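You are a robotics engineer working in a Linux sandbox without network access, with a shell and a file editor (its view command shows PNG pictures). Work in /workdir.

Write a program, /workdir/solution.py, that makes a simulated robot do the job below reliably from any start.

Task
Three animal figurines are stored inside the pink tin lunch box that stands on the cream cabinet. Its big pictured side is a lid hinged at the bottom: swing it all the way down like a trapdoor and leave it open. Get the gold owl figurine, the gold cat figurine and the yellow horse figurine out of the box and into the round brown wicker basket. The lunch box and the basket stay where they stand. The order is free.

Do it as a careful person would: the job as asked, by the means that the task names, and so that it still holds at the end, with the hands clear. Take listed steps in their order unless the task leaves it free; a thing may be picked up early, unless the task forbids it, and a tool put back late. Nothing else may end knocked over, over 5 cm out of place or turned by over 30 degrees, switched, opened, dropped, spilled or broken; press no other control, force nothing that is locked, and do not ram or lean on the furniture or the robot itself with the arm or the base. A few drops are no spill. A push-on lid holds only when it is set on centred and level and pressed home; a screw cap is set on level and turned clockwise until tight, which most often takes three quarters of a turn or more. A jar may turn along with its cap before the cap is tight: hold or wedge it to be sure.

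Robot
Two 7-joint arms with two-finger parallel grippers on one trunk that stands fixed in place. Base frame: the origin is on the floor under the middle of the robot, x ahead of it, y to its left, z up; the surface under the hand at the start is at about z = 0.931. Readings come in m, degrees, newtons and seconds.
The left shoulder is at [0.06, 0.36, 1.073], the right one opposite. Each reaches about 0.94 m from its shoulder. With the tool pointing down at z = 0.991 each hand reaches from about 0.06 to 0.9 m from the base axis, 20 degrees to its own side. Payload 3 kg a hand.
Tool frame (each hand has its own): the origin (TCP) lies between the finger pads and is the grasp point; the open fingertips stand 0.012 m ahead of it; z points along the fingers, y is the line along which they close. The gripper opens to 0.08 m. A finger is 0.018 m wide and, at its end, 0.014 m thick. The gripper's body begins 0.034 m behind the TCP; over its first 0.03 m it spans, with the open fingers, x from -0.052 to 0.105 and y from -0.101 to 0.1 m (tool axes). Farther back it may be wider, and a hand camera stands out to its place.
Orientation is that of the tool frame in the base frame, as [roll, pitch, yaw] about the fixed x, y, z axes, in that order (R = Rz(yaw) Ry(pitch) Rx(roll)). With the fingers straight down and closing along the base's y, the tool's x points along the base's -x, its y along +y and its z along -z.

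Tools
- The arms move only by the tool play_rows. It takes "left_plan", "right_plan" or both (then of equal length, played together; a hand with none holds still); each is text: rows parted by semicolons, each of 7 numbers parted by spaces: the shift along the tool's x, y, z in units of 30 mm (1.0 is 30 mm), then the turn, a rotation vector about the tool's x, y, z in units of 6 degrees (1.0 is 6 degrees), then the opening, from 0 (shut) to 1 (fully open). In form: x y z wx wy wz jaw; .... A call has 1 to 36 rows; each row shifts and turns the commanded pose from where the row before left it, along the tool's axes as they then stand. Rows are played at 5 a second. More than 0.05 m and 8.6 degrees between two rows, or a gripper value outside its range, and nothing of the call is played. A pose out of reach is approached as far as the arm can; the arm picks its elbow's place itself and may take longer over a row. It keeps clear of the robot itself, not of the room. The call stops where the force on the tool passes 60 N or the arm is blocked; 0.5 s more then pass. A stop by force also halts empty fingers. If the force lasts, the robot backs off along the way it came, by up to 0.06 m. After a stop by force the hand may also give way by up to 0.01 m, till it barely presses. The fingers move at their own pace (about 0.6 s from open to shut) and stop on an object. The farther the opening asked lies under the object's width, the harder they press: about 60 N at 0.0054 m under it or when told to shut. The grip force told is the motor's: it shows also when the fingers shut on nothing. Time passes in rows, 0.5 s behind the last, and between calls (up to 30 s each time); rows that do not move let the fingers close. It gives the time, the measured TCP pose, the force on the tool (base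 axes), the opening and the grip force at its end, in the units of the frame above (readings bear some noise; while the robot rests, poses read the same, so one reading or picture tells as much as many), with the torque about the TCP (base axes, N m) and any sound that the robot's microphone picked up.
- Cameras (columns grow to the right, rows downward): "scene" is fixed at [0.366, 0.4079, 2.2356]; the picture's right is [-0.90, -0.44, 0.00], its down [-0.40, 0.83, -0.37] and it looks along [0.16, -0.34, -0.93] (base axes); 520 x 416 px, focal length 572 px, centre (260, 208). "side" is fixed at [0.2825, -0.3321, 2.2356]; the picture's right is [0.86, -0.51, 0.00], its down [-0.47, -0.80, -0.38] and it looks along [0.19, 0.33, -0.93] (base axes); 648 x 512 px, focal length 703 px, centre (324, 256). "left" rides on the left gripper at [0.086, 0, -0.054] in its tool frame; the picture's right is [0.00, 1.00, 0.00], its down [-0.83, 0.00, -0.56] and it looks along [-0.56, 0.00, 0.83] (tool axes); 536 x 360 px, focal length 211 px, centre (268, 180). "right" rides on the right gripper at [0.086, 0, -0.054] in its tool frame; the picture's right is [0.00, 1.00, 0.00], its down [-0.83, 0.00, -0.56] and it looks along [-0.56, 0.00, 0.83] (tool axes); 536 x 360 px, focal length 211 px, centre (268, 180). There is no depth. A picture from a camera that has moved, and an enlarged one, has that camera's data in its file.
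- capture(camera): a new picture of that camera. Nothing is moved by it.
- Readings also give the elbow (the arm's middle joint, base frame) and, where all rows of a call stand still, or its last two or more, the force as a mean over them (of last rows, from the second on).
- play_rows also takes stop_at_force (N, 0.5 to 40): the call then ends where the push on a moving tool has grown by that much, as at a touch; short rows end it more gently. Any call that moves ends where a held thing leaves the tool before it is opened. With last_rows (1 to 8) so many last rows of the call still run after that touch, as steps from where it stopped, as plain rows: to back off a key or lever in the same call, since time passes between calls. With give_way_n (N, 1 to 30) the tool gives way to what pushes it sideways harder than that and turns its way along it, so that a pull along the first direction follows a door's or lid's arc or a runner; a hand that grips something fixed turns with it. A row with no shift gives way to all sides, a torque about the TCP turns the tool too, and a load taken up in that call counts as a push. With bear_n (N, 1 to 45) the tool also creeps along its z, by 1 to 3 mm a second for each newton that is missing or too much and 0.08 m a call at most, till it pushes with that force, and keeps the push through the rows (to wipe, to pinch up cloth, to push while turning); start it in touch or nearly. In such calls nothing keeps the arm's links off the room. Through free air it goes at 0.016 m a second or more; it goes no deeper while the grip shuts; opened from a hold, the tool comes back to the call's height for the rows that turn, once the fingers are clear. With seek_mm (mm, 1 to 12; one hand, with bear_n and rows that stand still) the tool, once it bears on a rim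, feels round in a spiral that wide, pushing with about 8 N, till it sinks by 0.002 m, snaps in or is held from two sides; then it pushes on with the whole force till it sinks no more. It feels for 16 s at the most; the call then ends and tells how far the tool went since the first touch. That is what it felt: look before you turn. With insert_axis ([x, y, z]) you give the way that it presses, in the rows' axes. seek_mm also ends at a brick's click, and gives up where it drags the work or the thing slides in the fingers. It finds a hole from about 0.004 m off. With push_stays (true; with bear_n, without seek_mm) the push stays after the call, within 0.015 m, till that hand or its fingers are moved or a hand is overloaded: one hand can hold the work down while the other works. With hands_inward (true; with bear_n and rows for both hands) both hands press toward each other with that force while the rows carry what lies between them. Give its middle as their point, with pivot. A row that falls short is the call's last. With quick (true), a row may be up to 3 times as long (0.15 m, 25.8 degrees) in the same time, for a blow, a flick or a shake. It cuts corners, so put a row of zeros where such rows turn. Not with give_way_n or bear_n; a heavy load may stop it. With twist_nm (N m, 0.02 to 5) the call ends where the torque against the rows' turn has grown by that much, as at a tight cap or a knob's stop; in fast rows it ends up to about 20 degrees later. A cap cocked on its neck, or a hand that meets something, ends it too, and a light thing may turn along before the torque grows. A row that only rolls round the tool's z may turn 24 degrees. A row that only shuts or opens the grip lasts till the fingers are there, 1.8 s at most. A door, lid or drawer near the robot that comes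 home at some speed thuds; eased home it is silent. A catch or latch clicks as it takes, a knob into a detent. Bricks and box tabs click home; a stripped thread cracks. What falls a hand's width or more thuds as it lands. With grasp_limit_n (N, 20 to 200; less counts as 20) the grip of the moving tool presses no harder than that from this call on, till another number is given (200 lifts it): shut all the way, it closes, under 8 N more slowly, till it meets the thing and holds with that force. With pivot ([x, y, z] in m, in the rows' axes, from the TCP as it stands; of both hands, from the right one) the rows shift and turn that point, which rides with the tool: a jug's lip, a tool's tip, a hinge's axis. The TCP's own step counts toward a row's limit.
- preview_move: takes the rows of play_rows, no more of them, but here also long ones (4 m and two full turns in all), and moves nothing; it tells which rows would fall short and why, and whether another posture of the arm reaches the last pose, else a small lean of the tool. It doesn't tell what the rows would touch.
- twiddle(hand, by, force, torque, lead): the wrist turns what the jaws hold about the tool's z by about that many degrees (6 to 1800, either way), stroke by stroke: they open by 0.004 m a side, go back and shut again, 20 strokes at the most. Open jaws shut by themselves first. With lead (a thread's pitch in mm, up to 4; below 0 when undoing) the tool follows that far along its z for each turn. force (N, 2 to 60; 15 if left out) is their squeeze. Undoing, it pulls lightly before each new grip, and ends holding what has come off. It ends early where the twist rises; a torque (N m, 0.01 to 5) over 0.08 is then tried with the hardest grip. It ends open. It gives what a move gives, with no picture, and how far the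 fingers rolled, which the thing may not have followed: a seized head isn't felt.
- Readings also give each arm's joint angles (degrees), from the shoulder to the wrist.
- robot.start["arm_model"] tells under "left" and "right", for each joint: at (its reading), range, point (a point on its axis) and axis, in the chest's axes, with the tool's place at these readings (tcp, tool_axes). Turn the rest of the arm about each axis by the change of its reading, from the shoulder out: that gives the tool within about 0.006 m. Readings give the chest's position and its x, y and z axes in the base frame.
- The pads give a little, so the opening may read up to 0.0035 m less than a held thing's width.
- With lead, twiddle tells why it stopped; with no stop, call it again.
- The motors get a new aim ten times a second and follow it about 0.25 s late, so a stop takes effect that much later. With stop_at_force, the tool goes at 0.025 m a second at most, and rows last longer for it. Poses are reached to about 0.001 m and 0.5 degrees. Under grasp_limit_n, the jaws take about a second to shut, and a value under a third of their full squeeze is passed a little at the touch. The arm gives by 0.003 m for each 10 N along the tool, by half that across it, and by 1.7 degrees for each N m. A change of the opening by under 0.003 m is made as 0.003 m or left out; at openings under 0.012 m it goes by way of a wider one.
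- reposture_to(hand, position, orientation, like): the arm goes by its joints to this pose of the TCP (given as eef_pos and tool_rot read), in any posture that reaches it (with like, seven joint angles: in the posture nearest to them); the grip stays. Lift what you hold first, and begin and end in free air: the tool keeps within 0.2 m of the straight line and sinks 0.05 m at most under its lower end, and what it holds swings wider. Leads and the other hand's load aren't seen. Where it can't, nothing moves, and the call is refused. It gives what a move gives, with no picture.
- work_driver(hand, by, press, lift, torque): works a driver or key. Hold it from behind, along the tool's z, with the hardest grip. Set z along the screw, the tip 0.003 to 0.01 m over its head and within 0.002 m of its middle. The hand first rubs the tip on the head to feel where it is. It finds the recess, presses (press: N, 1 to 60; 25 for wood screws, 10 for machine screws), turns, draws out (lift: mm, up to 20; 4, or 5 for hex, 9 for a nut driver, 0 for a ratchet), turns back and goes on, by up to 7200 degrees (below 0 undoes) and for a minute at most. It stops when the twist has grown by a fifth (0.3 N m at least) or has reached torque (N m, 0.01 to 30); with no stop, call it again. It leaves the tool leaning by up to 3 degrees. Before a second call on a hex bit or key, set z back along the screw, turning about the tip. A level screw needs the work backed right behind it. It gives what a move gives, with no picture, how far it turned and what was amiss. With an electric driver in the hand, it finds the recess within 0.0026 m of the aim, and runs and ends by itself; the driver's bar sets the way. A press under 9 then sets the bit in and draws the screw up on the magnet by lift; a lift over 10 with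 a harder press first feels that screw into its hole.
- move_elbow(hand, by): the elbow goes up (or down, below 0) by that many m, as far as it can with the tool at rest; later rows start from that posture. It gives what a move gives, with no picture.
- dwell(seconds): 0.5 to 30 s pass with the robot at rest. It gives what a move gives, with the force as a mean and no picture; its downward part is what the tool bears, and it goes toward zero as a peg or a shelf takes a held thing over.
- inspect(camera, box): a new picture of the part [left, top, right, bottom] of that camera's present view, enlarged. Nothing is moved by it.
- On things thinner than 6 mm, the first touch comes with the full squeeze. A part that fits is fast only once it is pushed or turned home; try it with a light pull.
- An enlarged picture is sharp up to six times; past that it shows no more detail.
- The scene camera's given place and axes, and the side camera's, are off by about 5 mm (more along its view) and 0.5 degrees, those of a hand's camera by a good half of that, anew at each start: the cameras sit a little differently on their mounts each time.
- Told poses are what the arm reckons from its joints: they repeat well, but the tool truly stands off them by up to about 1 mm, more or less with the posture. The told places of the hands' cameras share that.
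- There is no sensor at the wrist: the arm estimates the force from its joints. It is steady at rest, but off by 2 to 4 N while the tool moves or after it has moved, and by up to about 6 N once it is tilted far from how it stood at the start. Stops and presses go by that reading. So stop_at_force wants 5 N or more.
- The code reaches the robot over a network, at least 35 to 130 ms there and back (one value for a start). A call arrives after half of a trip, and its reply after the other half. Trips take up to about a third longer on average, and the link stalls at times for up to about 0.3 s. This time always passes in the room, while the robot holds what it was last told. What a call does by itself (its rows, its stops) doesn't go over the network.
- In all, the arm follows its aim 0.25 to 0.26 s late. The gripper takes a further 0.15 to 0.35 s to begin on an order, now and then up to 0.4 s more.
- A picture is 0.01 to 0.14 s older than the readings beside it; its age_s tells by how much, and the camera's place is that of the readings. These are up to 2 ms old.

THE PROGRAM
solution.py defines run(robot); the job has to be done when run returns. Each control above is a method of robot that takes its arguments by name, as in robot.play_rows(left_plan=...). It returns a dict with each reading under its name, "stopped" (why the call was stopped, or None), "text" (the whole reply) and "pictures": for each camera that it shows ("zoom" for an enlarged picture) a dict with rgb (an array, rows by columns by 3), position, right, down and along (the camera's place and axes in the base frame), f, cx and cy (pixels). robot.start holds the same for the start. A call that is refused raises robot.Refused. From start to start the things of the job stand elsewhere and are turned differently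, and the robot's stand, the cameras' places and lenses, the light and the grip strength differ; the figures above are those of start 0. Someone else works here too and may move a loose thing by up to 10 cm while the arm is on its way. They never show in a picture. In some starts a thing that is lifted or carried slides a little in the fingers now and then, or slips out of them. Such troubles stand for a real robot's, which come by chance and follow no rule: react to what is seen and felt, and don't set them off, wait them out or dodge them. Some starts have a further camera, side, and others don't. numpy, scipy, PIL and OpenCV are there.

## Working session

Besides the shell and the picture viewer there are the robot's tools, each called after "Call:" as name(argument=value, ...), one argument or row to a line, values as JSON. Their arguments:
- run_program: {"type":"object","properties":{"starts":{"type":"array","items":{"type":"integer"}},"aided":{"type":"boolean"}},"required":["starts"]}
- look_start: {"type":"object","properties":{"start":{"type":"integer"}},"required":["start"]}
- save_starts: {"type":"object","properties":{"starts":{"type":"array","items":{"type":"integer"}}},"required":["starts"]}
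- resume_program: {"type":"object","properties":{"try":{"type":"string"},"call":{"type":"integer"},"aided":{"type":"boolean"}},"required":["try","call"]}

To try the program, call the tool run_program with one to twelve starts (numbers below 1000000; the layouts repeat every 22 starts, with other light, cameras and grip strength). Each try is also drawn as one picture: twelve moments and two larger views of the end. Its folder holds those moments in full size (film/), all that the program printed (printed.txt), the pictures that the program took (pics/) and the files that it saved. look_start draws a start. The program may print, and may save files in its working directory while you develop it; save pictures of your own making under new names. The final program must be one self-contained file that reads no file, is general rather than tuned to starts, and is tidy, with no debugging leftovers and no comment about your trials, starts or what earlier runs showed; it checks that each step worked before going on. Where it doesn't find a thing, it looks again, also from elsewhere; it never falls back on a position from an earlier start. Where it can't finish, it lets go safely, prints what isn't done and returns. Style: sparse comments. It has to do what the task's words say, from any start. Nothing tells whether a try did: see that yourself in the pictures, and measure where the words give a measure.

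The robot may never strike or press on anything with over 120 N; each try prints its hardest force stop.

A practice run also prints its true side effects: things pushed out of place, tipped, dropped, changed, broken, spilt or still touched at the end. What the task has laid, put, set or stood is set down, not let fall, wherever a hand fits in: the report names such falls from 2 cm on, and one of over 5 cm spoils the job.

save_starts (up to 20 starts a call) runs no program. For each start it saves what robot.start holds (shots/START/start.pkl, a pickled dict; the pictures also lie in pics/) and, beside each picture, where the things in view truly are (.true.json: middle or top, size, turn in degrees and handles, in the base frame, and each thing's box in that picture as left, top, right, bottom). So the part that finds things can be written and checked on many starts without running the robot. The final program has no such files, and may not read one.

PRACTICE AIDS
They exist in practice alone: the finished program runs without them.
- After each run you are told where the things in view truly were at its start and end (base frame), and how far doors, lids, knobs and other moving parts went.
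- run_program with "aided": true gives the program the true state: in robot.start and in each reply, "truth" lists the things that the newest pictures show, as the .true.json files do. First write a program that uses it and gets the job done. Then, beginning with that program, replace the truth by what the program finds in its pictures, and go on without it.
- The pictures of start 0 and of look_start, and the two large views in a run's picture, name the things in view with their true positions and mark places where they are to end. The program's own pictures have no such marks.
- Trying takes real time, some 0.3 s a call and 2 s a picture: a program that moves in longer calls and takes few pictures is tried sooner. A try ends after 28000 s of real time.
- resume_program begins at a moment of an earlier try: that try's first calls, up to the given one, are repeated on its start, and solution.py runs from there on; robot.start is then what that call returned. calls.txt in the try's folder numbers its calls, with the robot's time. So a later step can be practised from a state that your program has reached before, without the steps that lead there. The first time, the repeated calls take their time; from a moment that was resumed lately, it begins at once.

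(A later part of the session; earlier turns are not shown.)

```bash
cd /workdir && cat dev/p7_watch.py dev/p8_job.py
```

```text
# ---------------------------------------------------------------- keeping track of the room

LID_ANGLES = (5, 8, 12, 16, 20, 88)
SURE, LIKELY = 0.45, 0.3


class Watch:
    """Finds the things of the job and keeps the room up to date."""

    def __init__(self, rig):
        self.rig = rig
        self.room = Room(ROUGH_TOP)
        self.lenses = rig.robot.start["pictures"]
        self.mount = np.linalg.inv(rig.tool("left")) @ camera_frame(self.lenses["left"])
        self.offsets = np.zeros((len(CAMERAS), 6))
        self.doubt = spread([0.004, 0.004, 0.008, 0.35, 0.35, 0.35] * 2, [0.002, 0.002, 0.004, 0.2, 0.2, 0.2] * 2)
        self.whites = {}
        self.missing = {}

    def look(self, camera, target=None, radius=None):
        """A new view; with a target, a hand camera's view of it, enlarged."""
        lens = self.lenses[camera]
        low, high = np.zeros(2), np.array(lens["rgb"].shape[1::-1])
        if target is not None:
            local = to_local(self.rig.tool(camera) @ self.mount, target)
            scale = lens["f"] / max(local[2], 0.02)
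            middle = (lens["cx"], lens["cy"]) + scale * local[:2]
            low, high = np.clip(middle - scale * radius, 0, high - 60), np.clip(middle + scale * radius, 60, high)
        picture = self.rig.call("inspect", camera=camera, box=[int(side) for side in (*low, *high)])["pictures"]["zoom"]
        view = View(camera, picture, self.rig.balls_before(camera))
        view.frame = view.corrected(self.offsets[view.index])
        if self.whites.get(view.index) is None:
            top = lattice(pose(ROUGH_TOP * UP), np.arange(0.4, 0.85, 0.015), np.arange(-0.4, 0.3, 0.015))
            self.whites[view.index] = view.commonest_tone(top)
        if self.whites[view.index] is None:
            view.free[:] = 0
        else:
            view.tones -= self.whites[view.index]
        return view

    def with_cameras(self, thing, *sigmas):
        return Fit(thing, block_diag(spread(*sigmas), self.doubt), self.offsets)

    def calibrate(self, hand):
        """Finds how the hand's camera sits on its mount, from where it sees the fingers."""
        view = self.look(hand)
        view.free[:] = 1
        fingers = self.with_cameras(Fingers(self.rig.tool(hand), self.rig.width(hand)), 0.0002)
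        fit = best_fit(fingers, [view], Room(0), (0.005, 0.003, 0.002, 0.0015), 12, 0.95)
        if fit.share > 0.85:
            self.offsets, self.doubt = fit.offsets, fit.covariance[1:, 1:]

    def take_box(self, fits, views):
        fit = max((fit for fit in fits if fit.thing.angle > 2.5), key=MERIT, default=None)
        if not fit or fit.share < 0.5:
            raise Astray("the lunch box wasn't found")
        for view in views:
            view.frame = view.corrected(fit.offsets[view.index])
        self.room.move_box(fit.thing)
        return fit

    def find_box(self, views):
        bare = Room(self.room.table)
        guess = guess_box(views, self.room)
        rough = best_fit(Fit(guess, spread(0.02, 0.02, 0.007, 8, 0.01, 0.01)), views, bare, WIDE, 8).thing
        self.take_box([fit_edges(self.with_cameras(replace(rough, angle=angle), 0.03, 0.03, 0.01, 8, 0.03, 2),
                                 views, bare, NARROW) for angle in LID_ANGLES], views)

    def find_basket(self, views):
        for guess in guess_baskets(views, self.room):
            prior = Fit(guess, spread(0.02, 0.02, 0.003, 0.004))
            fit = best_fit(prior, views, self.room, (0.02, 0.012, 0.006, 0.004), 4, 0.7)
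            if fit.share > 0.4 and fit.count > 30:
                self.room.move_basket(fit.thing)
                return
        raise Astray("the basket wasn't found")

    def find_furniture(self, views):
        steep = [view for view in views if CAMERAS[view.index] in HANDS or view.frame[2, 2] < -0.75]
        frame = shifted(self.room.box.frame, -Box.HINGE * UP)
        self.room.shelf, self.room.top, self.room.edges = find_shelf(steep, frame), frame, find_top(steep, frame)

    def survey(self):
        """Finds box, basket and furniture from afar, then measures the box from close by."""
        room, first_time = self.room, not (self.missing or self.room.figures)
        self.rig.settle()
        far = [self.look(camera) for camera in self.lenses]
        self.find_box(far)
        if first_time:
            self.find_furniture(far)
        self.find_basket(far)
        wide, close = self.two_views(room.box.point(-0.03, 0, 0.1), 0.17, 50)
        views = far + close
        fits = []
        for angle in sorted(LID_ANGLES, key=lambda angle: abs(angle - room.box.angle)):
            prior = self.with_cameras(replace(room.box, angle=angle), 0.008, 0.008, 0.006, 3, 0.02, 2)
            fits.append(best_fit(prior, views, room, (0.012, *NARROW), 4, 0.8))
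            if fits[-1].share > 0.8 and fits[-1].thing.angle > 2.5:
                break
        self.offsets = self.take_box(fits, views + wide).offsets
        self.find_basket(far + wide)
        if first_time:
            self.find_furniture(far)
            self.missing = {name: Figure(name, pose(room.box.point(0.03, 0, 0))) for name in SHAPES}

    def two_views(self, target, radius, elevation):
        """Wide and enlarged views of the target from two sides."""
        hand, postures = plan_views(self.rig, self.room, self.mount, target, radius, elevation)
        wide, close = [], []
        for posture in postures:
            self.rig.bring(self.room, hand, posture)
            self.rig.settle()
            wide.append(self.look(hand))
            close.append(self.look(hand, target, radius))
        return wide, close

    def far_views(self):
        return [self.look(camera) for camera in self.lenses if camera not in HANDS]

    def track(self, thing, middle, play, views):
        """Fits a thing anew, with the fixed cameras' help if the views leave doubt. Returns the fit and the views."""
        fit = refit(thing, play, [view for view in views if norm(view.eye - middle) < 0.4], self.room)
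        if fit.merit < 0.55:
            views = views + self.far_views()
            fit = refit(thing, play, views, self.room)
        return fit, views

    def check_box(self, views):
        room, play = self.room, spread(0.008, 0.005, 0.0005, 2, 0.001, 1)
        fit, views = self.track(room.box, room.box.point(0, 0, 0.08), play, views)
        if fit.count < 25:
            return
        if fit.share < 0.7:
            swung = max((fit_edges(Fit(replace(room.box, angle=angle), play), views, room, NARROW)
                         for angle in range(8, 89, 8)), key=MERIT)
            fit = swung if swung.merit > fit.merit + 0.15 else fit
        if fit.share < 0.55:
            raise Astray("the lunch box isn't as expected")
        room.move_box(fit.thing)

    def check_basket(self, views):
        basket = self.room.basket
        fit, views = self.track(basket, basket.foot + basket.height * UP, spread(0.012, 0.012, 0.001, 0.001), views)
        if fit.share > 0.5:
            self.room.move_basket(fit.thing)
        elif fit.count > 25:
            self.find_basket(views)

    def check(self, views):
        self.check_box(views)
        self.check_basket(views)

    def glance(self, hand):
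        self.rig.settle()
        return [self.look(hand)]

    def lose(self, name):
        self.missing[name] = self.room.figures.pop(name)

    def compare(self, figure, views, play):
        maps = [clues(view, figure.name, self.room, figure.middle) for view in views]
        return refine_figure(figure, views, maps, self.room, play)

    def examine(self, place, radius):
        """Looks at a place: checks the figurines known there and tries to find the missing ones."""
        room, hints = self.room, []
        target = np.append(place[:2], room.table + 0.045)
        wide, close = self.two_views(target, radius, 25 if radius < 0.12 else 50)
        self.check(wide)
        for name, figure in list(room.figures.items()):
            if norm(figure.middle - target) < radius and in_sight(figure, close, room):
                score, room.figures[name] = self.compare(figure, close, 0.004)
                if score < LIKELY:
                    self.lose(name)
        for name in sorted(self.missing):
            score, figure = find_figure(name, self.missing[name].scale, close, room, target, radius)
            if score > SURE and radius < 0.12:
                room.figures[name] = figure
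                del self.missing[name]
            elif score > LIKELY:
                hints.append(figure.middle)
        return hints

    def search(self, name):
        """Looks for a missing figurine where it was last, then in the basket, in the box and all over the top."""
        room, last = self.room, self.missing[name]
        front, back, right = room.edges
        inside = room.box.point(0.02, 0, 0)
        zones = lattice(room.top, np.linspace(front, back, 5)[1::2], np.linspace(right, 0.2, 5)[1::2]).reshape(-1, 3)
        places = [(inside, 0.11), (room.basket.foot, 0.09)]
        places.sort(key=lambda place: norm(place[0] - last.middle))
        places.insert(int(room.box.holds(last) or room.basket.holds(last)), (last.middle, 0.19))
        places += [(zone, 0.22) for zone in zones[np.argsort(norm(zones - last.middle))]]
        for place, radius in places:
            for hint in self.examine(place, radius):
                self.examine(hint, 0.08)
            if name in room.figures:
                return
        raise Trouble(f"the {name} wasn't found")


# ---------------------------------------------------------------- the job

class Job:
    def __init__(self, robot):
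        self.rig = Rig(robot)
        self.watch = Watch(self.rig)
        self.room = self.watch.room
        self.lookouts = {hand: self.rig.joints(hand) for hand in HANDS}
        self.troubles = {}

    def persist(self, step, done, tries):
        """Repeats a step till it is done. Returns the last trouble."""
        trouble = "it didn't work"
        for _ in range(tries):
            if done():
                break
            try:
                step()
            except Trouble as why:
                trouble = why
                if isinstance(why, Astray):
                    self.survey()
        return trouble

    def survey(self):
        """Looks round from where the hands are, and if that fails from other places."""
        for share in (0, 0.3, -0.2, 0.7):
            try:
                return self.watch.survey()
            except Trouble:
                for hand, posture in self.lookouts.items():
                    self.rig.travel(self.room, hand, posture + share * (PARKED - posture))
        return self.watch.survey()

    def lid_is_open(self):
        return self.room.box is not None and self.room.box.angle > 84

    def open_lid(self):
        rig, room = self.rig, self.room
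        option, hand, posture = plan_lid(rig, room)
        rig.bring(room, hand, posture)
        self.watch.check(self.watch.glance(hand))
        (above, near, inside, *arc), openings = lid_stroke(room.box, *option)
        rig.set_opening(hand, openings[0])
        for aside in (0, 0.002, -0.002, 0.004):
            shift = aside * room.box.frame[:3, 0]
            rig.move(hand, [shifted(near, shift)], speed=0.06)
            rig.follow(hand, [shifted(inside, shift)], speed=0.015, stop_at_force=6)
            if rig.short_of(hand, shifted(inside, shift)) < 0.005:
                break
        else:
            rig.move(hand, [above], openings=[FULL_OPEN])
            raise Astray("the finger didn't get behind the lid")
        rig.follow(hand, arc, speed=0.05, openings=openings[3:])
        out = shifted(rig.tool(hand), -0.02 * room.box.frame[:3, 0])
        rig.follow(hand, [out], speed=0.012)
        rig.follow(hand, [shifted(out, 0.12 * UP)])
        room.box = replace(room.box, angle=88)
        self.watch.examine(room.box.point(0.02, 0, 0), 0.11)

    def in_basket(self, name):
        return name in self.room.figures and self.room.basket.holds(self.room.figures[name])

    def advance(self, name):
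        """Takes a figurine one stage on: out onto the lid, or into the basket."""
        if name in self.watch.missing:
            self.watch.search(name)
            return
        transfer = plan_transfer(self.rig, self.room, self.room.figures[name])
        self.rig.bring(self.room, transfer.hand, transfer.posture)
        transfer = self.line_up(name, transfer)
        try:
            self.grip(name, transfer)
            self.carry(name, transfer)
        finally:
            self.let_go(name, transfer.hand)
        self.confirm(name, transfer.hand)

    def line_up(self, name, transfer):
        """Looks at the figurine once more and centres the fingers on it."""
        rig, watch, hand, planned = self.rig, self.watch, transfer.hand, self.room.figures[name]
        rig.move(hand, [transfer.ready])
        watch.check(watch.glance(hand))
        score, seen = watch.compare(planned, [watch.look(hand, planned.middle, 0.07)], 0.003)
        grasp = seen.frame @ np.linalg.inv(planned.frame) @ transfer.grasp
        off = to_local(transfer.grasp, grasp[:3, 3])
        if score < LIKELY or abs(off[1]) > 0.004 or norm(off) > 0.008:
            watch.lose(name)
            raise Trouble(f"the {name} isn't where it was")
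        shift = off[1] * transfer.grasp[:3, 1]
        self.room.figures[name] = planned.shifted(shift)
        return replace(transfer, grasp=shifted(transfer.grasp, shift),
                       way=[shifted(transfer.way[0], shift), *transfer.way[1:]])

    def grip(self, name, transfer):
        rig, hand = self.rig, transfer.hand
        rig.set_opening(hand, transfer.opening)
        rig.move(hand, [backed_off(transfer.grasp, 0.04)], speed=0.06)
        rig.follow(hand, [transfer.grasp], speed=0.025, stop_at_force=7)
        arrived = rig.short_of(hand, transfer.grasp) < 0.005
        if arrived:
            rig.set_opening(hand, 0, grasp_limit_n=40)
        if not arrived or abs(rig.width(hand) - transfer.width) > 0.006:
            self.watch.lose(name)
            raise Trouble(f"the {name} wasn't gripped")

    def carry(self, name, transfer):
        rig, room, hand, figure = self.rig, self.room, transfer.hand, self.room.figures[name]
        hold = np.linalg.inv(rig.tool(hand)) @ figure.frame
        trail = [rig.tool(hand)]

        def go(way):
            for corner in way:
                rig.move(hand, [corner], speed=0.06 if rig.short_of(hand, corner) < 0.1 else 0.12)
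                trail.append(corner)

        def held():
            return replace(figure, frame=rig.tool(hand) @ hold)

        try:
            go(transfer.way)
            if transfer.basket:
                room.figures[name] = held()
                self.watch.check_basket(self.watch.glance(hand))
                if norm(room.basket.foot - transfer.basket.foot) > 0.01:
                    transfer = plan_onward(rig, room, held(), transfer)
                    go(transfer.way)
                    room.figures[name] = held()
                    self.watch.check_basket(self.watch.glance(hand))
                shift = room.basket.foot - transfer.basket.foot
                go([shifted(transfer.way[-1], shift)])
                transfer = replace(transfer, goal=shifted(transfer.goal, shift))
            self.set_down(hand, transfer.goal, 0.001 if transfer.fall else 0.004)
            room.figures[name] = held()
        except Trouble:
            rig.settle()
            if rig.width(hand) > 0.003:
                rig.follow(hand, trail[:0:-1], speed=0.08)
                rig.follow(hand, trail[:1], stop_at_force=8)
            room.figures[name] = held()
            self.watch.lose(name)
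            raise

    def set_down(self, hand, goal, beyond):
        rig = self.rig
        for _ in range(3):
            before = rig.short_of(hand, goal)
            if before > 0.02:
                rig.follow(hand, [shifted(goal, 0.012 * UP)], speed=0.025, stop_at_force=7)
            if rig.width(hand) < 0.003:
                raise Trouble("the figurine slipped from the fingers")
            if rig.short_of(hand, goal) < 0.02:
                rig.follow(hand, [shifted(goal, -beyond * UP)], speed=0.012, stop_at_force=6)
                return
            if before - rig.short_of(hand, goal) < 0.006:
                break
        raise Trouble("something is in the way where the figurine should stand")

    def let_go(self, name, hand):
        rig = self.rig
        rig.set_opening(hand, rig.width(hand) + 0.012 if rig.opening[hand] == 0 else rig.opening[hand])
        rig.follow(hand, plan_retreat(self.room.without(name), rig.tool(hand), rig.opening[hand]), speed=0.08)
        rig.set_opening(hand, FULL_OPEN)

    def confirm(self, name, hand):
        figure = self.room.figures[name]
        view = self.watch.look(hand, figure.middle, 0.08)
        score, _ = self.watch.compare(figure, [view], 0.003)
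        if score < LIKELY:
            self.watch.lose(name)
        self.watch.check([self.watch.look(hand)])

    def work(self):
        for hand in HANDS:
            self.watch.calibrate(hand)
        self.survey()
        for name in 2 * list(SHAPES):
            self.troubles["lid"] = self.persist(self.open_lid, self.lid_is_open, 5)
            if not self.lid_is_open():
                return
            self.troubles[name] = self.persist(partial(self.advance, name), partial(self.in_basket, name), 10)

    def finish(self):
        for hand in HANDS:
            try:
                self.rig.park(self.room, hand)
            except Trouble as why:
                print(f"The {hand} arm isn't drawn back: {why}.")
        if not self.lid_is_open():
            print(f"Not done: the lid isn't open ({self.troubles.get('lid', 'not tried')}).")
        for name in SHAPES:
            if not self.in_basket(name):
                print(f"Not done: the {name} isn't in the basket ({self.troubles.get(name, 'not finished')}).")


def run(robot):
    job = Job(robot)
    try:
        job.work()
    except Trouble as why:
        print(f"Giving up: {why}.")
    job.finish()
```

```bash
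cd /workdir && cat dev/aid_common.py dev/harness.py dev/x_lid.py dev/ed.py dev/summ.sh dev/pics.py dev/util.py; ls runs
```

```text
SHELF_TRUE={0:(-.292,.178),1:(-.228,.25),2:(-.128,.25),3:(-.179,.249),4:(-.286,.31),5:(-.134,.251),6:(-.124,.25),7:(-.336,.25),8:(-.291,.185),9:(-.252,.25),10:(-.137,.249),11:(-.357,.248),12:(-.285,.286),13:(-.258,.249),14:(-.287,.221),15:(-.131,.25),16:(-.185,.251),17:(-.29,.312),18:(-.294,.177),19:(-.374,.251),20:(-.253,.249),21:(-.29,.30)}
PIV_TRUE=np.array([[0.733,0.187],[0.706,0.132],[0.592,0.171],[0.634,0.225],[0.778,0.037],[0.548,0.091],[0.603,0.111],[0.845,0.091],[0.716,0.277],[0.723,0.105],[0.585,0.215],[0.85,0.191],[0.773,0.083],[0.675,0.255],[0.778,0.08],[0.628,0.129],[0.663,0.125],[0.781,0.131],[0.699,0.279],[0.766,-0.334],[0.663,0.189],[0.723,0.061]])
def true_fig(n,t):
    sc=t['size'][2]/{'owl':0.084,'cat':0.0905,'horse':0.0765}[n]
    R=turn(UP,t['yaw']-90.0)
    p=np.array(t['centre']); p[2]=t['foot_top_z'][0]
    if n=='horse': p-=R[:,0]*0.008*sc
    return Figure(n,pose(p,R),sc)
def true_box(T):
    l=T['lunch box lid']; p=np.array(l['pivot']); ax=np.array(l['axis'])
    return Box(aim(p,UP,np.cross(UP,ax)),(T['lunch box']['foot_top_z'][1]-T['lunch box']['foot_top_z'][0])/0.2055 if 'lunch box' in T else 1.0,l['now'])
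def true_room(T):
    box=true_box(T); b=T['wicker basket']; z=b['foot_top_z'][0]
    k=int(np.argmin(norm(PIV_TRUE-box.frame[:2,3])))
    return Room(z,box,Basket(np.array([*b['centre'][:2],z]),b['size'][0]/2,b['size'][2]),box.frame@pose(np.array([*SHELF_TRUE[k],0])),
                {n:true_fig(n,T[n+' figurine']) for n in SHAPES},shifted(box.frame,-0.005*UP),(SHELF_TRUE[k][0]-0.045,SHELF_TRUE[k][0]+0.495,SHELF_TRUE[k][1]-0.665))

# ======== DEV HARNESS
import pickle,time,builtins,traceback,functools
_log=open("log.txt","w")
def log(*a): builtins.print(*a,file=_log,flush=True)
np.set_printoptions(precision=4, suppress=True, linewidth=200)
T={}; DATA=[]; JOB=[]; LABEL=['']; EVENTS=[]
def absorb(rep):
    for t in rep.get('truth',[]):
        if 'figurine' in t['name'] and t['size'][2]>0.1: continue
        T[t['name']]=t
def _call(s,control,_old=Rig.call,**kw):
    try: rep=_old(s,control,**kw)
    except Trouble as e: log('   !!',e); EVENTS.append('refused'); raise
    absorb(rep); s.ncalls=getattr(s,'ncalls',0)+1
    if control in('play_rows','reposture_to'):
        h=kw.get('hand') or ('left' if 'left_plan' in kw else 'right')
        log('     #%d'%s.ncalls,control[:4],h[0],rep['clock'],rep[h+'_eef_pos'],'F',rep[h+'_ft_force'],'w',rep[h+'_gripper_width'],'q',s.joints(h).round().astype(int),
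              'dq %d'%np.abs(s.joints(h)-kw['like']).max() if 'like' in kw else '','gap %.3f'%s.clearance(JOB[0].room,h,s.joints(h)[None],False)[0],(rep['stopped'] or '')[:75])
    return rep
Rig.call=_call
def _look(s,camera,target=None,radius=None,_old=Watch.look):
    v=_old(s,camera,target,radius); rig=s.rig; p=dict(rig.state['pictures']['zoom']); p['rgb']=cv2.imencode('.png',p['rgb'])[1]
    DATA.append(dict(label=LABEL[-1],cam=camera,pic=p,truth=dict(T),tools={h:rig.tool(h) for h in HANDS},q={h:rig.joints(h) for h in HANDS},w={h:rig.width(h) for h in HANDS},
        offset=s.offsets[v.index].copy(),white=s.whites[v.index],room=dump_room(s.room)))
    log('     pic',len(DATA)-1,camera,'zoom' if radius else ''); return v
Watch.look=_look
def dump_room(r): return dict(table=r.table,box=r.box and (r.box.frame,r.box.scale,r.box.angle),basket=r.basket and (r.basket.foot,r.basket.radius,r.basket.height),shelf=r.shelf,top=r.top,edges=r.edges,figures={n:(f.frame,f.scale) for n,f in r.figures.items()})
def fig_err(f):
    t=T.get(f.name+' figurine')
    if not t: return '%s at %s up %.2f'%(f.name,f.middle.round(3),f.frame[2,2])
    if t['tilt']>10 or not f.upright: return '%s lying? est %s up %.2f true %s tilt %s'%(f.name,f.middle.round(3),f.frame[2,2],t['centre'],t['tilt'])
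    g=true_fig(f.name,t); head=lambda f:to_world(f.frame,f.scale*np.array([f.shape.grips[0].point]))[0]
    return '%s err %s %.0fdeg'%(f.name,((head(f)-head(g))*1000).round(1),norm(twist(f.frame,g.frame)))
def errs():
    r=JOB[0].room; out=[]
    if r.box and 'lunch box lid' in T:
        t=true_box(T); b=r.box; out.append('box err %s true %s'%(np.r_[to_local(t.frame,b.frame[:3,3])*1000,twist(t.frame,b.frame)[2],(b.scale-t.scale)*100,b.angle-t.angle].round(1),t.frame[:2,3]))
    elif r.box: out.append('box %s %.1f'%(r.box.frame[:3,3].round(4),r.box.angle))
    if r.basket and 'wicker basket' in T:
        t=T['wicker basket']; k=r.basket; out.append('basket err %s true %s'%((np.r_[k.foot[:2]-t['centre'][:2],k.foot[2]-t['foot_top_z'][0],k.radius-t['size'][0]/2,k.height-t['size'][2]]*1000).round(1),t['centre'][:2]))
    elif r.basket: out.append('basket %s'%r.basket.foot.round(4))
    return ' '.join(out)
def trace(owner,name,after=None,before=lambda *a:''):
    old=globals()[name] if owner is None else getattr(owner,name)
    def new(*a,**k):
        t0=time.process_time(); LABEL.append(name+' '+str(before(*a)))
        try: r=old(*a,**k)
        except Trouble as e:
            log(LABEL[-1],'TROUBLE',e)
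            if not hasattr(e,'seen'): e.seen=1; EVENTS.append(f'#{JOB[0].rig.ncalls} {LABEL[-1]}: {str(e)[:70]}')
            raise
        finally: lab=LABEL.pop()
        log(lab,'%.1fs'%(time.process_time()-t0),after(r,*a) if after else ''); return r
    if owner is None: globals()[name]=new
    else: setattr(owner,name,new)
def tr(t,*a): return t and 'hand %s lean %.0f w %.4f open %.4f fall %.3f cost %.1f %s goal %s'%(t.hand,np.degrees(np.arccos(-t.grasp[2,2])),t.width,t.opening,t.fall,t.cost,'BASKET' if t.basket else 'LID',t.goal[:3,3].round(3))
trace(None,'best_fit',lambda r,*a:'%s share %.2f n %d'%(type(r.thing).__name__,r.share,r.count))
trace(None,'plan_transfer',tr); trace(None,'plan_onward',tr); trace(None,'plan_lid',lambda r,*a:r[:2]); trace(None,'plan_views',lambda r,*a:r[0])
trace(None,'find_figure',lambda r,*a:'%.2f %s'%(r[0],fig_err(r[1])))
trace(Watch,'compare',lambda r,*a:'%.2f %s | prior %s'%(r[0],fig_err(r[1]),fig_err(a[1])))
trace(Watch,'take_box',lambda r,*a:'%.2f '%r.share+errs())
trace(None,'refit',lambda r,*a:'%s share %.2f n %d views %d'%(type(r.thing).__name__,r.share,r.count,len(a[2])))
for n in('find_basket','check_basket','survey'): trace(Watch,n,lambda r,*a:errs())
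trace(Watch,'find_furniture',lambda r,s,*a:(s.room.shelf is not None and to_local(s.room.top,s.room.shelf[:3,3]).round(3),np.round(s.room.edges,3)))
trace(Watch,'examine',lambda r,*a:r,lambda s,p,r:(p.round(3),r)); trace(Job,'open_lid')
for n in('line_up','grip','carry','let_go','confirm','advance'): trace(Job,n,None,lambda s,n,*a:n)
def _init(s,robot,_old=Job.__init__): _old(s,robot); JOB.append(s)
Job.__init__=_init
def run(robot,_old=run):
    absorb(robot.start)
    try: _old(robot)
    except BaseException: log(traceback.format_exc()); raise
    finally:
        pickle.dump(DATA,open('data.pkl','wb')); builtins.print('events:',EVENTS,'cpu %.0f'%time.process_time())
def _follow(s,hand,goals,speed=0.12,openings=None,_old=Rig.follow,**k):
    def tell(lab):
        s.call('inspect',camera=hand,box=[0,0,500,360]); l=T['lunch box lid']; log('LIDSTEP',lab,l['pivot'],l['now'],s.width(hand))
    if openings is not None and len(goals)>10:
        for i,j in ((0,3),(3,6),(6,10),(10,23),(23,28),(28,33),(33,37)):
            r=_old(s,hand,goals[i:j],speed,openings[i:j],**k); tell(j)
        return r
    return _old(s,hand,goals,speed,openings,**k)
Rig.follow=_follow
def sub(f,a,b):
    import glob
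    f=glob.glob(f'/workdir/dev/{f}*.py')[0]
    s=open(f).read(); assert s.count(a)==1,(f,s.count(a),a); open(f,'w').write(s.replace(a,b))
def block(f,a,b,new):
    import glob
    f=glob.glob(f'/workdir/dev/{f}*.py')[0]
    s=open(f).read(); i=s.index(a); j=s.index(b,i+1) if b else len(s); open(f,'w').write(s[:i]+new+s[j:])
#!/bin/bash
for d in "$@"; do echo "== $d"; grep -v '^     \|^let_go [a-z]* [0-9]\|^grip [a-z]* [0-9]\|^line_up [a-z]* [0-9]\|^confirm\|^carry [a-z]* [0-9]\|^advance\|^best_fit\|^refit\|^plan_views\|^take_box\|^find_basket\|^find_furn\|^check\|^open_lid  [0-9]' $d/log.txt | cut -c1-170; done
import sys; sys.path.insert(0,'/workdir/dev')
from show import *
def room_of(d):
    r=d['room']; return Room(r['table'],r['box'] and Box(*r['box']),r['basket'] and Basket(*r['basket']),r['shelf'],{n:Figure(n,*f) for n,f in r['figures'].items()},r['top'],r['edges'])
def view_of(d):
    v=View(d['cam'],d['pic'],rig_of(d).balls_before(d['cam'])); v.frame=v.corrected(d['offset'])
    if d['white'] is not None: v.tones-=d['white']
    return v
if __name__=='__main__':
    L=[]
    for a in sys.argv[1:]:
        run,idx=a.split(':'); D=load_data(run)
        for i in map(int,idx.split(',')):
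            d=D[i]; r=room_of(d); L.append((overlay(d['pic']['rgb'],view_of(d),[t for t in (r.box,r.basket,*r.figures.values()) if t],r),f"{run[-3:]} {i} {d['label'][:24]}"))
    sheet(L,'a',3 if len(L)!=4 else 2)
import json,glob,pickle,sys,os
sys.path.insert(0,'/workdir')
import numpy as np,cv2
from mont import mont
np.set_printoptions(precision=4, suppress=True, linewidth=200)
for f in sorted(glob.glob('/workdir/dev/p[0-9]*.py')): exec(compile(open(f).read(),f,'exec'))
exec(open('/workdir/dev/aid_common.py').read())
def load_truth(s):
    T={};B=[]
    for k in (s%22,s%22+22):
        for f in glob.glob(f'/workdir/shots/{k}/pics/*.true.json'):
            for t in json.load(open(f))['things']:
                T[t['name']]=t
    return T
def load_start(s): return pickle.load(open(f'/workdir/shots/{s}/start.pkl','rb'))
def load_pic(f):
    f=f.replace('.png','').replace('.json','')
    c={k:np.array(v) if isinstance(v,list) else v for k,v in json.load(open(f+'.json')).items()}
    c['rgb']=cv2.imread(f+'.png')[...,::-1].copy(); return c
def proj(c,P):
    d=np.asarray(P)-c['position']; z=d@c['along']
    return np.stack([c['cx']+c['f']*(d@c['right'])/z,c['cy']+c['f']*(d@c['down'])/z],-1)-0.5
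SPH=unit(np.random.default_rng(0).normal(size=(400,3)))
def draw_fig(im,c,fig,k=1,col=(0,255,0)):
    sh=fig.shape
    ring=heading(np.arange(0,360,15.))*sh.foot_radius
    for P in [np.vstack([ring,ring+sh.foot_height*UP])]+[m+(SPH*s)@turn(EY,p).T for m,s,p in sh.parts]:
        u=(proj(c,to_world(fig.frame,P*fig.scale))+0.5)*k-0.5
        cv2.polylines(im,[cv2.convexHull((u*16).astype(np.int32))],True,col,1,cv2.LINE_AA,4)
def load_data(run):
    D=pickle.load(open(glob.glob(f'/workdir/runs/{run}*/data.pkl')[0] if not os.path.exists(run) else run,'rb'))
    for d in D: d['pic']['rgb']=cv2.imdecode(d['pic']['rgb'],1); d['pic']['camera']=d['cam']
    return D
class FakeRobot:
    Refused=ValueError
    def __init__(s,start): s.start=start
_RIG=[]
def rig_at(start):
    if not _RIG: _RIG.append(Rig(FakeRobot(load_start(0))))
    _RIG[0].state=dict(start); return _RIG[0]
def rig_of(d):
    st={}
    for h in HANDS:
        st[h+'_eef_pos']=d['tools'][h][:3,3]; st[h+'_tool_rot']=Rotation.from_matrix(d['tools'][h][:3,:3]).as_euler('xyz',degrees=True); st[h+'_joint angles']=d['q'][h]; st[h+'_gripper_width']=d['w'][h]
    return rig_at(st)
def overlay(rgb,view,things,room,k=1):
    im=cv2.resize((rgb*(0.55+0.45*view.free[...,None])).astype(np.uint8),None,fx=k,fy=k,interpolation=cv2.INTER_CUBIC)
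    for t in things:
        s=t.outline(view.eye)[0][visible_strokes(t,view,room.with_thing(t)),0]
        for u in (view.project(s)+0.5)*k-0.5: cv2.circle(im,tuple((u*16).astype(int)),16,(0,255,255),-1,cv2.LINE_AA,4)
    return im
def box_err(b,t): return np.r_[to_local(t.frame,b.frame[:3,3])*1000,twist(t.frame,b.frame)[2],(b.scale-t.scale)*100,b.angle-t.angle].round(1)
import re
CAM=[0.004,0.004,0.008,0.35,0.35,0.35]*2+[0.002,0.002,0.004,0.2,0.2,0.2]*2
RUNS=['006_start3']+[f'007_start{s}' for s in (44,49,51,52,56,62,63)]
def calibrated(run):
    "data with d['view'] white-balanced and calibrated against the true box"
    D=load_data(run); white={}
    for d in D:
        v=d['view']=View(d['cam'],d['pic'],rig_of(d).balls_before(d['cam']))
        if d['cam'] not in white: white[d['cam']]=v.commonest_tone(lattice(pose(0.93*UP),np.arange(0.4,0.85,0.015),np.arange(-0.4,0.3,0.015)))
        v.tones-=white[d['cam']]
    f=f'/tmp/cal_{run}.npy'
    if not os.path.exists(f):
        off=np.zeros((4,6)); cov=np.diag(np.r_[0.0007,0.0007,0.0007,0.5,0.003,0.3,CAM]**2)
        for pat in ('start|shut|gap','opened|inside|out_readyfull_horse','in_readyfull_horse','out_readyfull_cat','in_readyfull_cat','out_readyfull_owl'):
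            X=[d for d in D if re.match(pat,d['label'])]
            if not X: continue
            room=true_room(X[-1]['truth']); c=np.diag(np.r_[0.0007,0.0007,0.0007,0.5,0.003,0.3,CAM]**2); c[6:,6:]=cov[6:,6:]
            r=fit_edges(Fit(room.box,c,off),[d['view'] for d in X],room,(0.006,0.005,0.003,0.002,0.002)); cov,off=r.covariance,r.offsets
        np.save(f,off)
    off=np.load(f)
    for d in D: d['view'].frame=d['view'].corrected(off[d['view'].index])
    return D
003_start0
004_start0
005_start3
006_start3
007_start44
007_start49
007_start51
007_start52
007_start54
007_start56
007_start62
007_start63
008_start44
008_start51
009_start51
010_start45
010_start46
010_start51
010_start54
010_start62
010_start63
011_start45
011_start47
011_start51
011_start63
```

```bash
cd /workdir && grep -n "LIDSTEP\|plan_lid" runs/011_*/log.txt | cut -c1-150; grep -n -B14 -A6 "carry owl TROUBLE" runs/011_start45/log.txt | cut -c1-220
```

```text
runs/011_start45/log.txt:32:plan_lid  0.3s ((10, -0.075, 1), 'left')
runs/011_start45/log.txt:43:LIDSTEP 3 [0.706, 0.132, 0.932] 21.6 0.0218
runs/011_start45/log.txt:45:LIDSTEP 6 [0.706, 0.132, 0.932] 31.2 0.0218
runs/011_start45/log.txt:47:LIDSTEP 10 [0.706, 0.132, 0.932] 44.2 0.0218
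runs/011_start45/log.txt:49:LIDSTEP 23 [0.706, 0.132, 0.932] 44.1 0.08
runs/011_start45/log.txt:51:LIDSTEP 28 [0.706, 0.132, 0.932] 56.0 0.08
runs/011_start45/log.txt:53:LIDSTEP 33 [0.706, 0.132, 0.932] 70.9 0.08
runs/011_start45/log.txt:55:LIDSTEP 37 [0.706, 0.132, 0.932] 83.3 0.08
runs/011_start47/log.txt:31:plan_lid  0.3s ((10, -0.075, 1), 'left')
runs/011_start47/log.txt:51:LIDSTEP 3 [0.634, 0.225, 0.944] 21.5 0.0218
runs/011_start47/log.txt:53:LIDSTEP 6 [0.634, 0.225, 0.944] 31.6 0.0218
runs/011_start47/log.txt:55:LIDSTEP 10 [0.634, 0.225, 0.944] 44.2 0.0218
runs/011_start47/log.txt:57:LIDSTEP 23 [0.634, 0.225, 0.944] 44.6 0.08
runs/011_start47/log.txt:59:LIDSTEP 28 [0.634, 0.225, 0.944] 56.1 0.08
runs/011_start47/log.txt:61:LIDSTEP 33 [0.634, 0.225, 0.944] 71.4 0.08
runs/011_start47/log.txt:63:LIDSTEP 37 [0.635, 0.225, 0.944] 83.4 0.08
runs/011_start51/log.txt:31:plan_lid  0.2s ((18, 0.04, 1), 'left')
runs/011_start51/log.txt:45:LIDSTEP 3 [0.845, 0.091, 0.927] 21.1 0.0225
runs/011_start51/log.txt:47:LIDSTEP 6 [0.846, 0.091, 0.927] 31.5 0.0225
runs/011_start51/log.txt:49:LIDSTEP 10 [0.846, 0.091, 0.927] 44.9 0.0225
runs/011_start51/log.txt:51:LIDSTEP 23 [0.854, 0.09, 0.927] 47.0 0.0798
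runs/011_start51/log.txt:53:LIDSTEP 28 [0.855, 0.09, 0.927] 59.4 0.0798
runs/011_start51/log.txt:55:LIDSTEP 33 [0.855, 0.09, 0.927] 88.2 0.0798
runs/011_start51/log.txt:57:LIDSTEP 37 [0.855, 0.09, 0.927] 88.2 0.0798
runs/011_start63/log.txt:31:plan_lid  0.2s ((10, 0.075, -1), 'right')
runs/011_start63/log.txt:52:LIDSTEP 3 [0.766, -0.334, 0.937] 18.0 0.0218
runs/011_start63/log.txt:54:LIDSTEP 6 [0.766, -0.334, 0.937] 31.4 0.0218
runs/011_start63/log.txt:56:LIDSTEP 10 [0.766, -0.334, 0.937] 44.3 0.0218
runs/011_start63/log.txt:58:LIDSTEP 23 [0.766, -0.334, 0.937] 44.4 0.0801
runs/011_start63/log.txt:60:LIDSTEP 28 [0.766, -0.334, 0.937] 56.3 0.0801
runs/011_start63/log.txt:62:LIDSTEP 33 [0.766, -0.334, 0.937] 71.5 0.0801
runs/011_start63/log.txt:64:LIDSTEP 37 [0.766, -0.334, 0.937] 83.3 0.0801
412-check_basket  1.6s box err [ 3.  -0.1  0.1 -0.1 -0.3 -0.3] true [0.706 0.131] basket err [ 0.1  0.2  0.8 -0.3 -0.3] true [0.619, -0.199]
413-     pic 84 left zoom
414-compare  0.1s 0.58 owl err [-1.2 -0.1  3. ] 1deg | prior owl err [-2.4 -1.8  3.2] 10deg
415-line_up owl 1.9s 
416-     #257 play l 340.6 [0.563, 0.1, 1.0649] F [-0.3, -0.1, 0.9] w 0.0535 q [ 134    3 -106  123   -2   49   30]  gap 0.076 
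417-     #258 play l 341.6 [0.5668, 0.1018, 1.0462] F [-0.3, 0.0, 0.6] w 0.0535 q [ 133   -3 -104  124  -11   47   35]  gap 0.076 
418-     #259 play l 344.0 [0.5737, 0.1023, 1.0058] F [-0.3, 0.7, 1.1] w 0.0535 q [ 141  -14 -111  124  -25   45   44]  gap 0.076 
419-     #260 play l 346.4 [0.5736, 0.1024, 1.0058] F [-0.3, 0.4, 1.3] w 0.0318 q [ 141  -14 -111  124  -25   45   44]  gap 0.076 
420-grip owl 0.0s 
421-     #261 play l 348.0 [0.5742, 0.1019, 1.1124] F [-1.1, 1.1, -1.6] w 0.0318 q [ 130    6 -105  117    2   56   25]  gap 0.076 
422-     #262 play l 350.8 [0.5789, -0.0489, 1.1132] F [0.2, 0.9, -1.5] w 0.0318 q [ 164  -31 -110   94  -38   71   60]  gap 0.076 
423-     #263 play l 351.7 [0.5796, -0.0729, 1.1125] F [0.0, 0.7, -1.8] w 0.0318 q [164 -54 -91  87 -63  88  71]  gap 0.052 
424-     #265 play l 355.9 [0.573, 0.1017, 1.1117] F [-0.1, -0.1, -1.1] w 0.0318 q [129 -56 -76 112 -63  85  66]  gap 0.022 
425-     #266 play l 360.7 [0.5733, 0.102, 1.0064] F [-0.4, 0.7, -0.1] w 0.0314 q [130 -60 -85 120 -71  76  70]  gap 0.005 
426:carry owl TROUBLE the hand didn't get where it should
427-     #267 play l 362.3 [0.5729, 0.1022, 1.0053] F [-0.3, 1.1, 1.0] w 0.0434 q [130 -60 -85 120 -71  76  70]  gap 0.005 
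428-     #268 play l 364.2 [0.5729, 0.1025, 1.1009] F [-0.6, 0.1, -0.6] w 0.0434 q [129 -57 -76 113 -64  84  66]  gap 0.020 
429-     #269 play l 365.8 [0.5727, 0.1025, 1.101] F [-0.8, 0.1, -1.0] w 0.08 q [129 -57 -76 113 -64  84  66]  gap 0.020 
430-let_go owl 0.0s 
431-advance owl TROUBLE the hand didn't get where it should
432-plan_views  0.3s left
```

```bash
cd /workdir && dev/summ.sh runs/011_start47 | cut -c1-200; grep -n "^check_basket\|^survey" runs/011_start47/log.txt | cut -c1-200
```

```text
== runs/011_start47
survey  3.7s box err [-1.3 -0.6  0.2 -0.1  0.2 -0.3] true [0.634 0.225] basket err [-1.5  0.   0.2 -1.   1.3] true [0.823, -0.026]
plan_lid  0.3s ((10, -0.075, 1), 'left')
LIDSTEP 3 [0.634, 0.225, 0.944] 21.5 0.0218
LIDSTEP 6 [0.634, 0.225, 0.944] 31.6 0.0218
LIDSTEP 10 [0.634, 0.225, 0.944] 44.2 0.0218
LIDSTEP 23 [0.634, 0.225, 0.944] 44.6 0.08
LIDSTEP 28 [0.634, 0.225, 0.944] 56.1 0.08
LIDSTEP 33 [0.634, 0.225, 0.944] 71.4 0.08
LIDSTEP 37 [0.635, 0.225, 0.944] 83.4 0.08
find_figure  1.9s 0.68 cat err [-0.3 -0.8  0.9] 2deg
find_figure  2.5s 0.50 horse err [-2.2 -1.   1.3] 0deg
find_figure  2.3s 0.58 owl err [-0.3 -0.2  0.4] 1deg
examine (array([0.653, 0.225, 0.944]), 0.11) 7.6s []
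plan_transfer  0.8s hand right lean 45 w 0.0108 open 0.0308 fall 0.000 cost -0.4 LID goal [0.487 0.176 1.013]
compare  0.1s 0.74 horse err [ 0.2 -0.2  0.4] 1deg | prior horse err [-2.2 -1.   1.3] 0deg
compare  0.1s 0.61 horse err [-2.  -0.7  1.9] 1deg | prior horse err [-2.6 -1.5  2.1] 2deg
plan_transfer  1.8s hand right lean 20 w 0.0108 open 0.0308 fall 0.000 cost 0.8 BASKET goal [ 0.815 -0.054  1.01 ]
compare  0.1s 0.64 horse err [-1.1 -0.7  1.9] 1deg | prior horse err [-2.6 -1.5  2.1] 2deg
compare  0.1s 0.60 horse err [-2.8 -0.6  0.8] 1deg | prior horse err [-3.1 -0.8  1.6] 2deg
plan_transfer  1.5s hand right lean 50 w 0.0284 open 0.0404 fall 0.000 cost 1.0 LID goal [0.497 0.178 1.019]
compare  0.1s 0.65 cat err [ 1.9 -0.5  0.4] 3deg | prior cat err [-0.3 -0.8  0.9] 2deg
compare  0.1s 0.66 cat err [0.2 0.2 1. ] 5deg | prior cat err [0.4 1.2 1.5] 3deg
plan_transfer  2.6s hand right lean 20 w 0.0284 open 0.0484 fall 0.000 cost 1.1 BASKET goal [ 0.785 -0.016  1.013]
compare  0.1s 0.70 cat err [ 0.4 -0.1  1.2] 1deg | prior cat err [0.4 1.2 1.5] 3deg
compare  0.1s -0.03 cat err [0.4 3.3 1.1] 8deg | prior cat err [1.6 1.9 1.3] 3deg
compare  0.1s 0.47 horse err [-1.5 -0.4  0.1] 1deg | prior horse err [-2.7 -0.9  1.6] 2deg
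find_figure  2.5s 0.72 cat err [ 0.4 -0.6  0.5] 3deg
examine (array([ 0.821, -0.025,  0.939]), 0.09) 6.0s []
plan_transfer  1.3s hand left lean 45 w 0.0327 open 0.0387 fall 0.000 cost 2.7 LID goal [0.512 0.163 1.016]
compare  0.1s 0.24 owl err [-3.9  4.1  0.2] 5deg | prior owl err [-3.3  3.9  0.4] 4deg
line_up owl TROUBLE the owl isn't where it was
find_figure  2.3s 0.60 owl err [-0.2  0.   0.2] 0deg
examine (array([0.661, 0.221, 0.944]), 0.11) 5.1s []
plan_transfer  1.4s hand left lean 45 w 0.0324 open 0.0404 fall 0.000 cost 1.6 LID goal [0.519 0.163 1.012]
compare  0.1s 0.52 owl err [ 0.6 -0.1 -0.1] 2deg | prior owl err [-0.2  0.   0.2] 0deg
compare  0.1s 0.51 owl err [-1.1 -0.8  1. ] 1deg | prior owl err [-0.8 -1.6  1.2] 2deg
plan_transfer  2.3s hand right lean 30 w 0.0324 open 0.0524 fall 0.006 cost 3.2 BASKET goal [0.833 0.001 1.015]
compare  0.1s 0.81 owl err [ 0.5 -0.6  0.6] 1deg | prior owl err [-0.8 -1.6  1.2] 2deg
compare  0.1s 0.60 owl err [ 0.9 -0.5  5.4] 1deg | prior owl err [1.3 0.9 6.3] 2deg
30:survey  3.7s box err [-1.3 -0.6  0.2 -0.1  0.2 -0.3] true [0.634 0.225] basket err [-1.5  0.   0.2 -1.   1.3] true [0.823, -0.026]
46:check_basket  0.5s box err [-1.2 -0.5  0.2 -0.1  0.2 -0.4] true [0.634 0.225] basket err [-2.  -0.5  0.2 -1.   1.3] true [0.823, -0.026]
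79:check_basket  0.0s box err [ 1.3 -1.9  0.3 -0.2  0.2  0.2] true [0.635 0.225] basket err [-1.  -0.1  0.2 -1.   1.3] true [0.823, -0.026]
101:check_basket  1.6s box err [ 3.1 -1.1  0.3 -0.4  0.2  0.1] true [0.635 0.225] basket err [-1.7 -0.5  0.2 -1.   1.3] true [0.823, -0.026]
130:check_basket  1.5s box err [ 1.4 -0.3  0.4  0.1  0.2  0.1] true [0.635 0.225] basket err [-2.1 -0.3  0.2 -1.   1.3] true [0.823, -0.026]
143:check_basket  1.6s box err [ 1.4 -0.3  0.4  0.1  0.2  0.1] true [0.635 0.225] basket err [-2.2 -0.2  0.2 -1.   1.3] true [0.823, -0.026]
158:check_basket  0.6s box err [ 1.4 -0.3  0.4  0.1  0.2  0.1] true [0.635 0.225] basket err [-2.1 -0.3  0.2 -1.   1.3] true [0.823, -0.026]
176:check_basket  0.3s box err [-0.2 -0.3  0.4 -0.   0.2  0.1] true [0.635 0.225] basket err [-2.2 -0.3  0.2 -1.   1.3] true [0.823, -0.026]
192:check_basket  0.5s box err [-1.4 -0.3  0.4 -0.   0.2  0.1] true [0.635 0.225] basket err [-1.1 -1.1  0.2 -1.   2.3] true [0.823, -0.026]
221:check_basket  1.6s box err [-0.8 -0.3  0.4 -0.1  0.2  0.1] true [0.635 0.225] basket err [-1.6 -0.9  0.2 -1.   2.3] true [0.823, -0.026]
235:check_basket  1.6s box err [1.5 0.  0.4 0.  0.2 0.1] true [0.635 0.225] basket err [-1.9 -0.9  0.2 -1.   2.3] true [0.823, -0.026]
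249:check_basket  0.0s box err [-5.1  5.4  0.4 -4.   0.2  0.1] true [0.642 0.22 ] basket err [-2.2  0.3  0.2 -1.   2.3] true [0.823, -0.026]
267:check_basket  0.0s box err [-0.3 -0.7  0.3 -0.4  0.1 -0.1] true [0.642 0.22 ] basket err [-2.3  0.6  0.2 -1.   2.3] true [0.823, -0.026]
285:check_basket  0.8s box err [-0.7 -0.6  0.3 -0.4  0.1 -0.1] true [0.642 0.22 ] basket err [-1.7 -0.3  0.2 -1.1  1.2] true [0.823, -0.026]
309:check_basket  1.6s box err [-0.8 -0.6  0.3 -0.3  0.1 -0.1] true [0.642 0.22 ] basket err [-2.2 -0.5  0.2 -1.1  1.2] true [0.823, -0.026]
331:check_basket  2.2s box err [ 2.8 -0.6  0.3  0.   0.2  0.3] true [0.642 0.22 ] basket err [-2.2 -0.4  0.2 -1.1  1.2] true [0.823, -0.026]
350:check_basket  1.7s box err [ 0.6 -0.5  0.3 -0.1  0.2  0.3] true [0.642 0.22 ] basket err [-2.3 -0.3  0.2 -1.1  1.2] true [0.823, -0.026]
380:check_basket  1.7s box err [ 2.  -1.3  0.4 -0.4  0.2  0.4] true [0.642 0.22 ] basket err [-2.2 -0.3  0.2 -1.1  1.2] true [0.823, -0.026]
396:check_basket  1.6s box err [ 2.2 -1.2  0.4 -0.4  0.2  0.4] true [0.642 0.22 ] basket err [-2.3 -0.4  0.2 -1.1  1.2] true [0.823, -0.026]
411:check_basket  0.1s box err [ 2.2 -1.2  0.4 -0.4  0.2  0.4] true [0.642 0.22 ] basket err [ 1.1  0.3  0.2 -0.9  1.2] true [0.823, -0.026]
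429:check_basket  0.0s box err [ 0.8 -0.8  0.4 -0.4  0.2  0.4] true [0.642 0.22 ] basket err [ 0.8  0.2  0.2 -0.9  1.2] true [0.823, -0.026]
```

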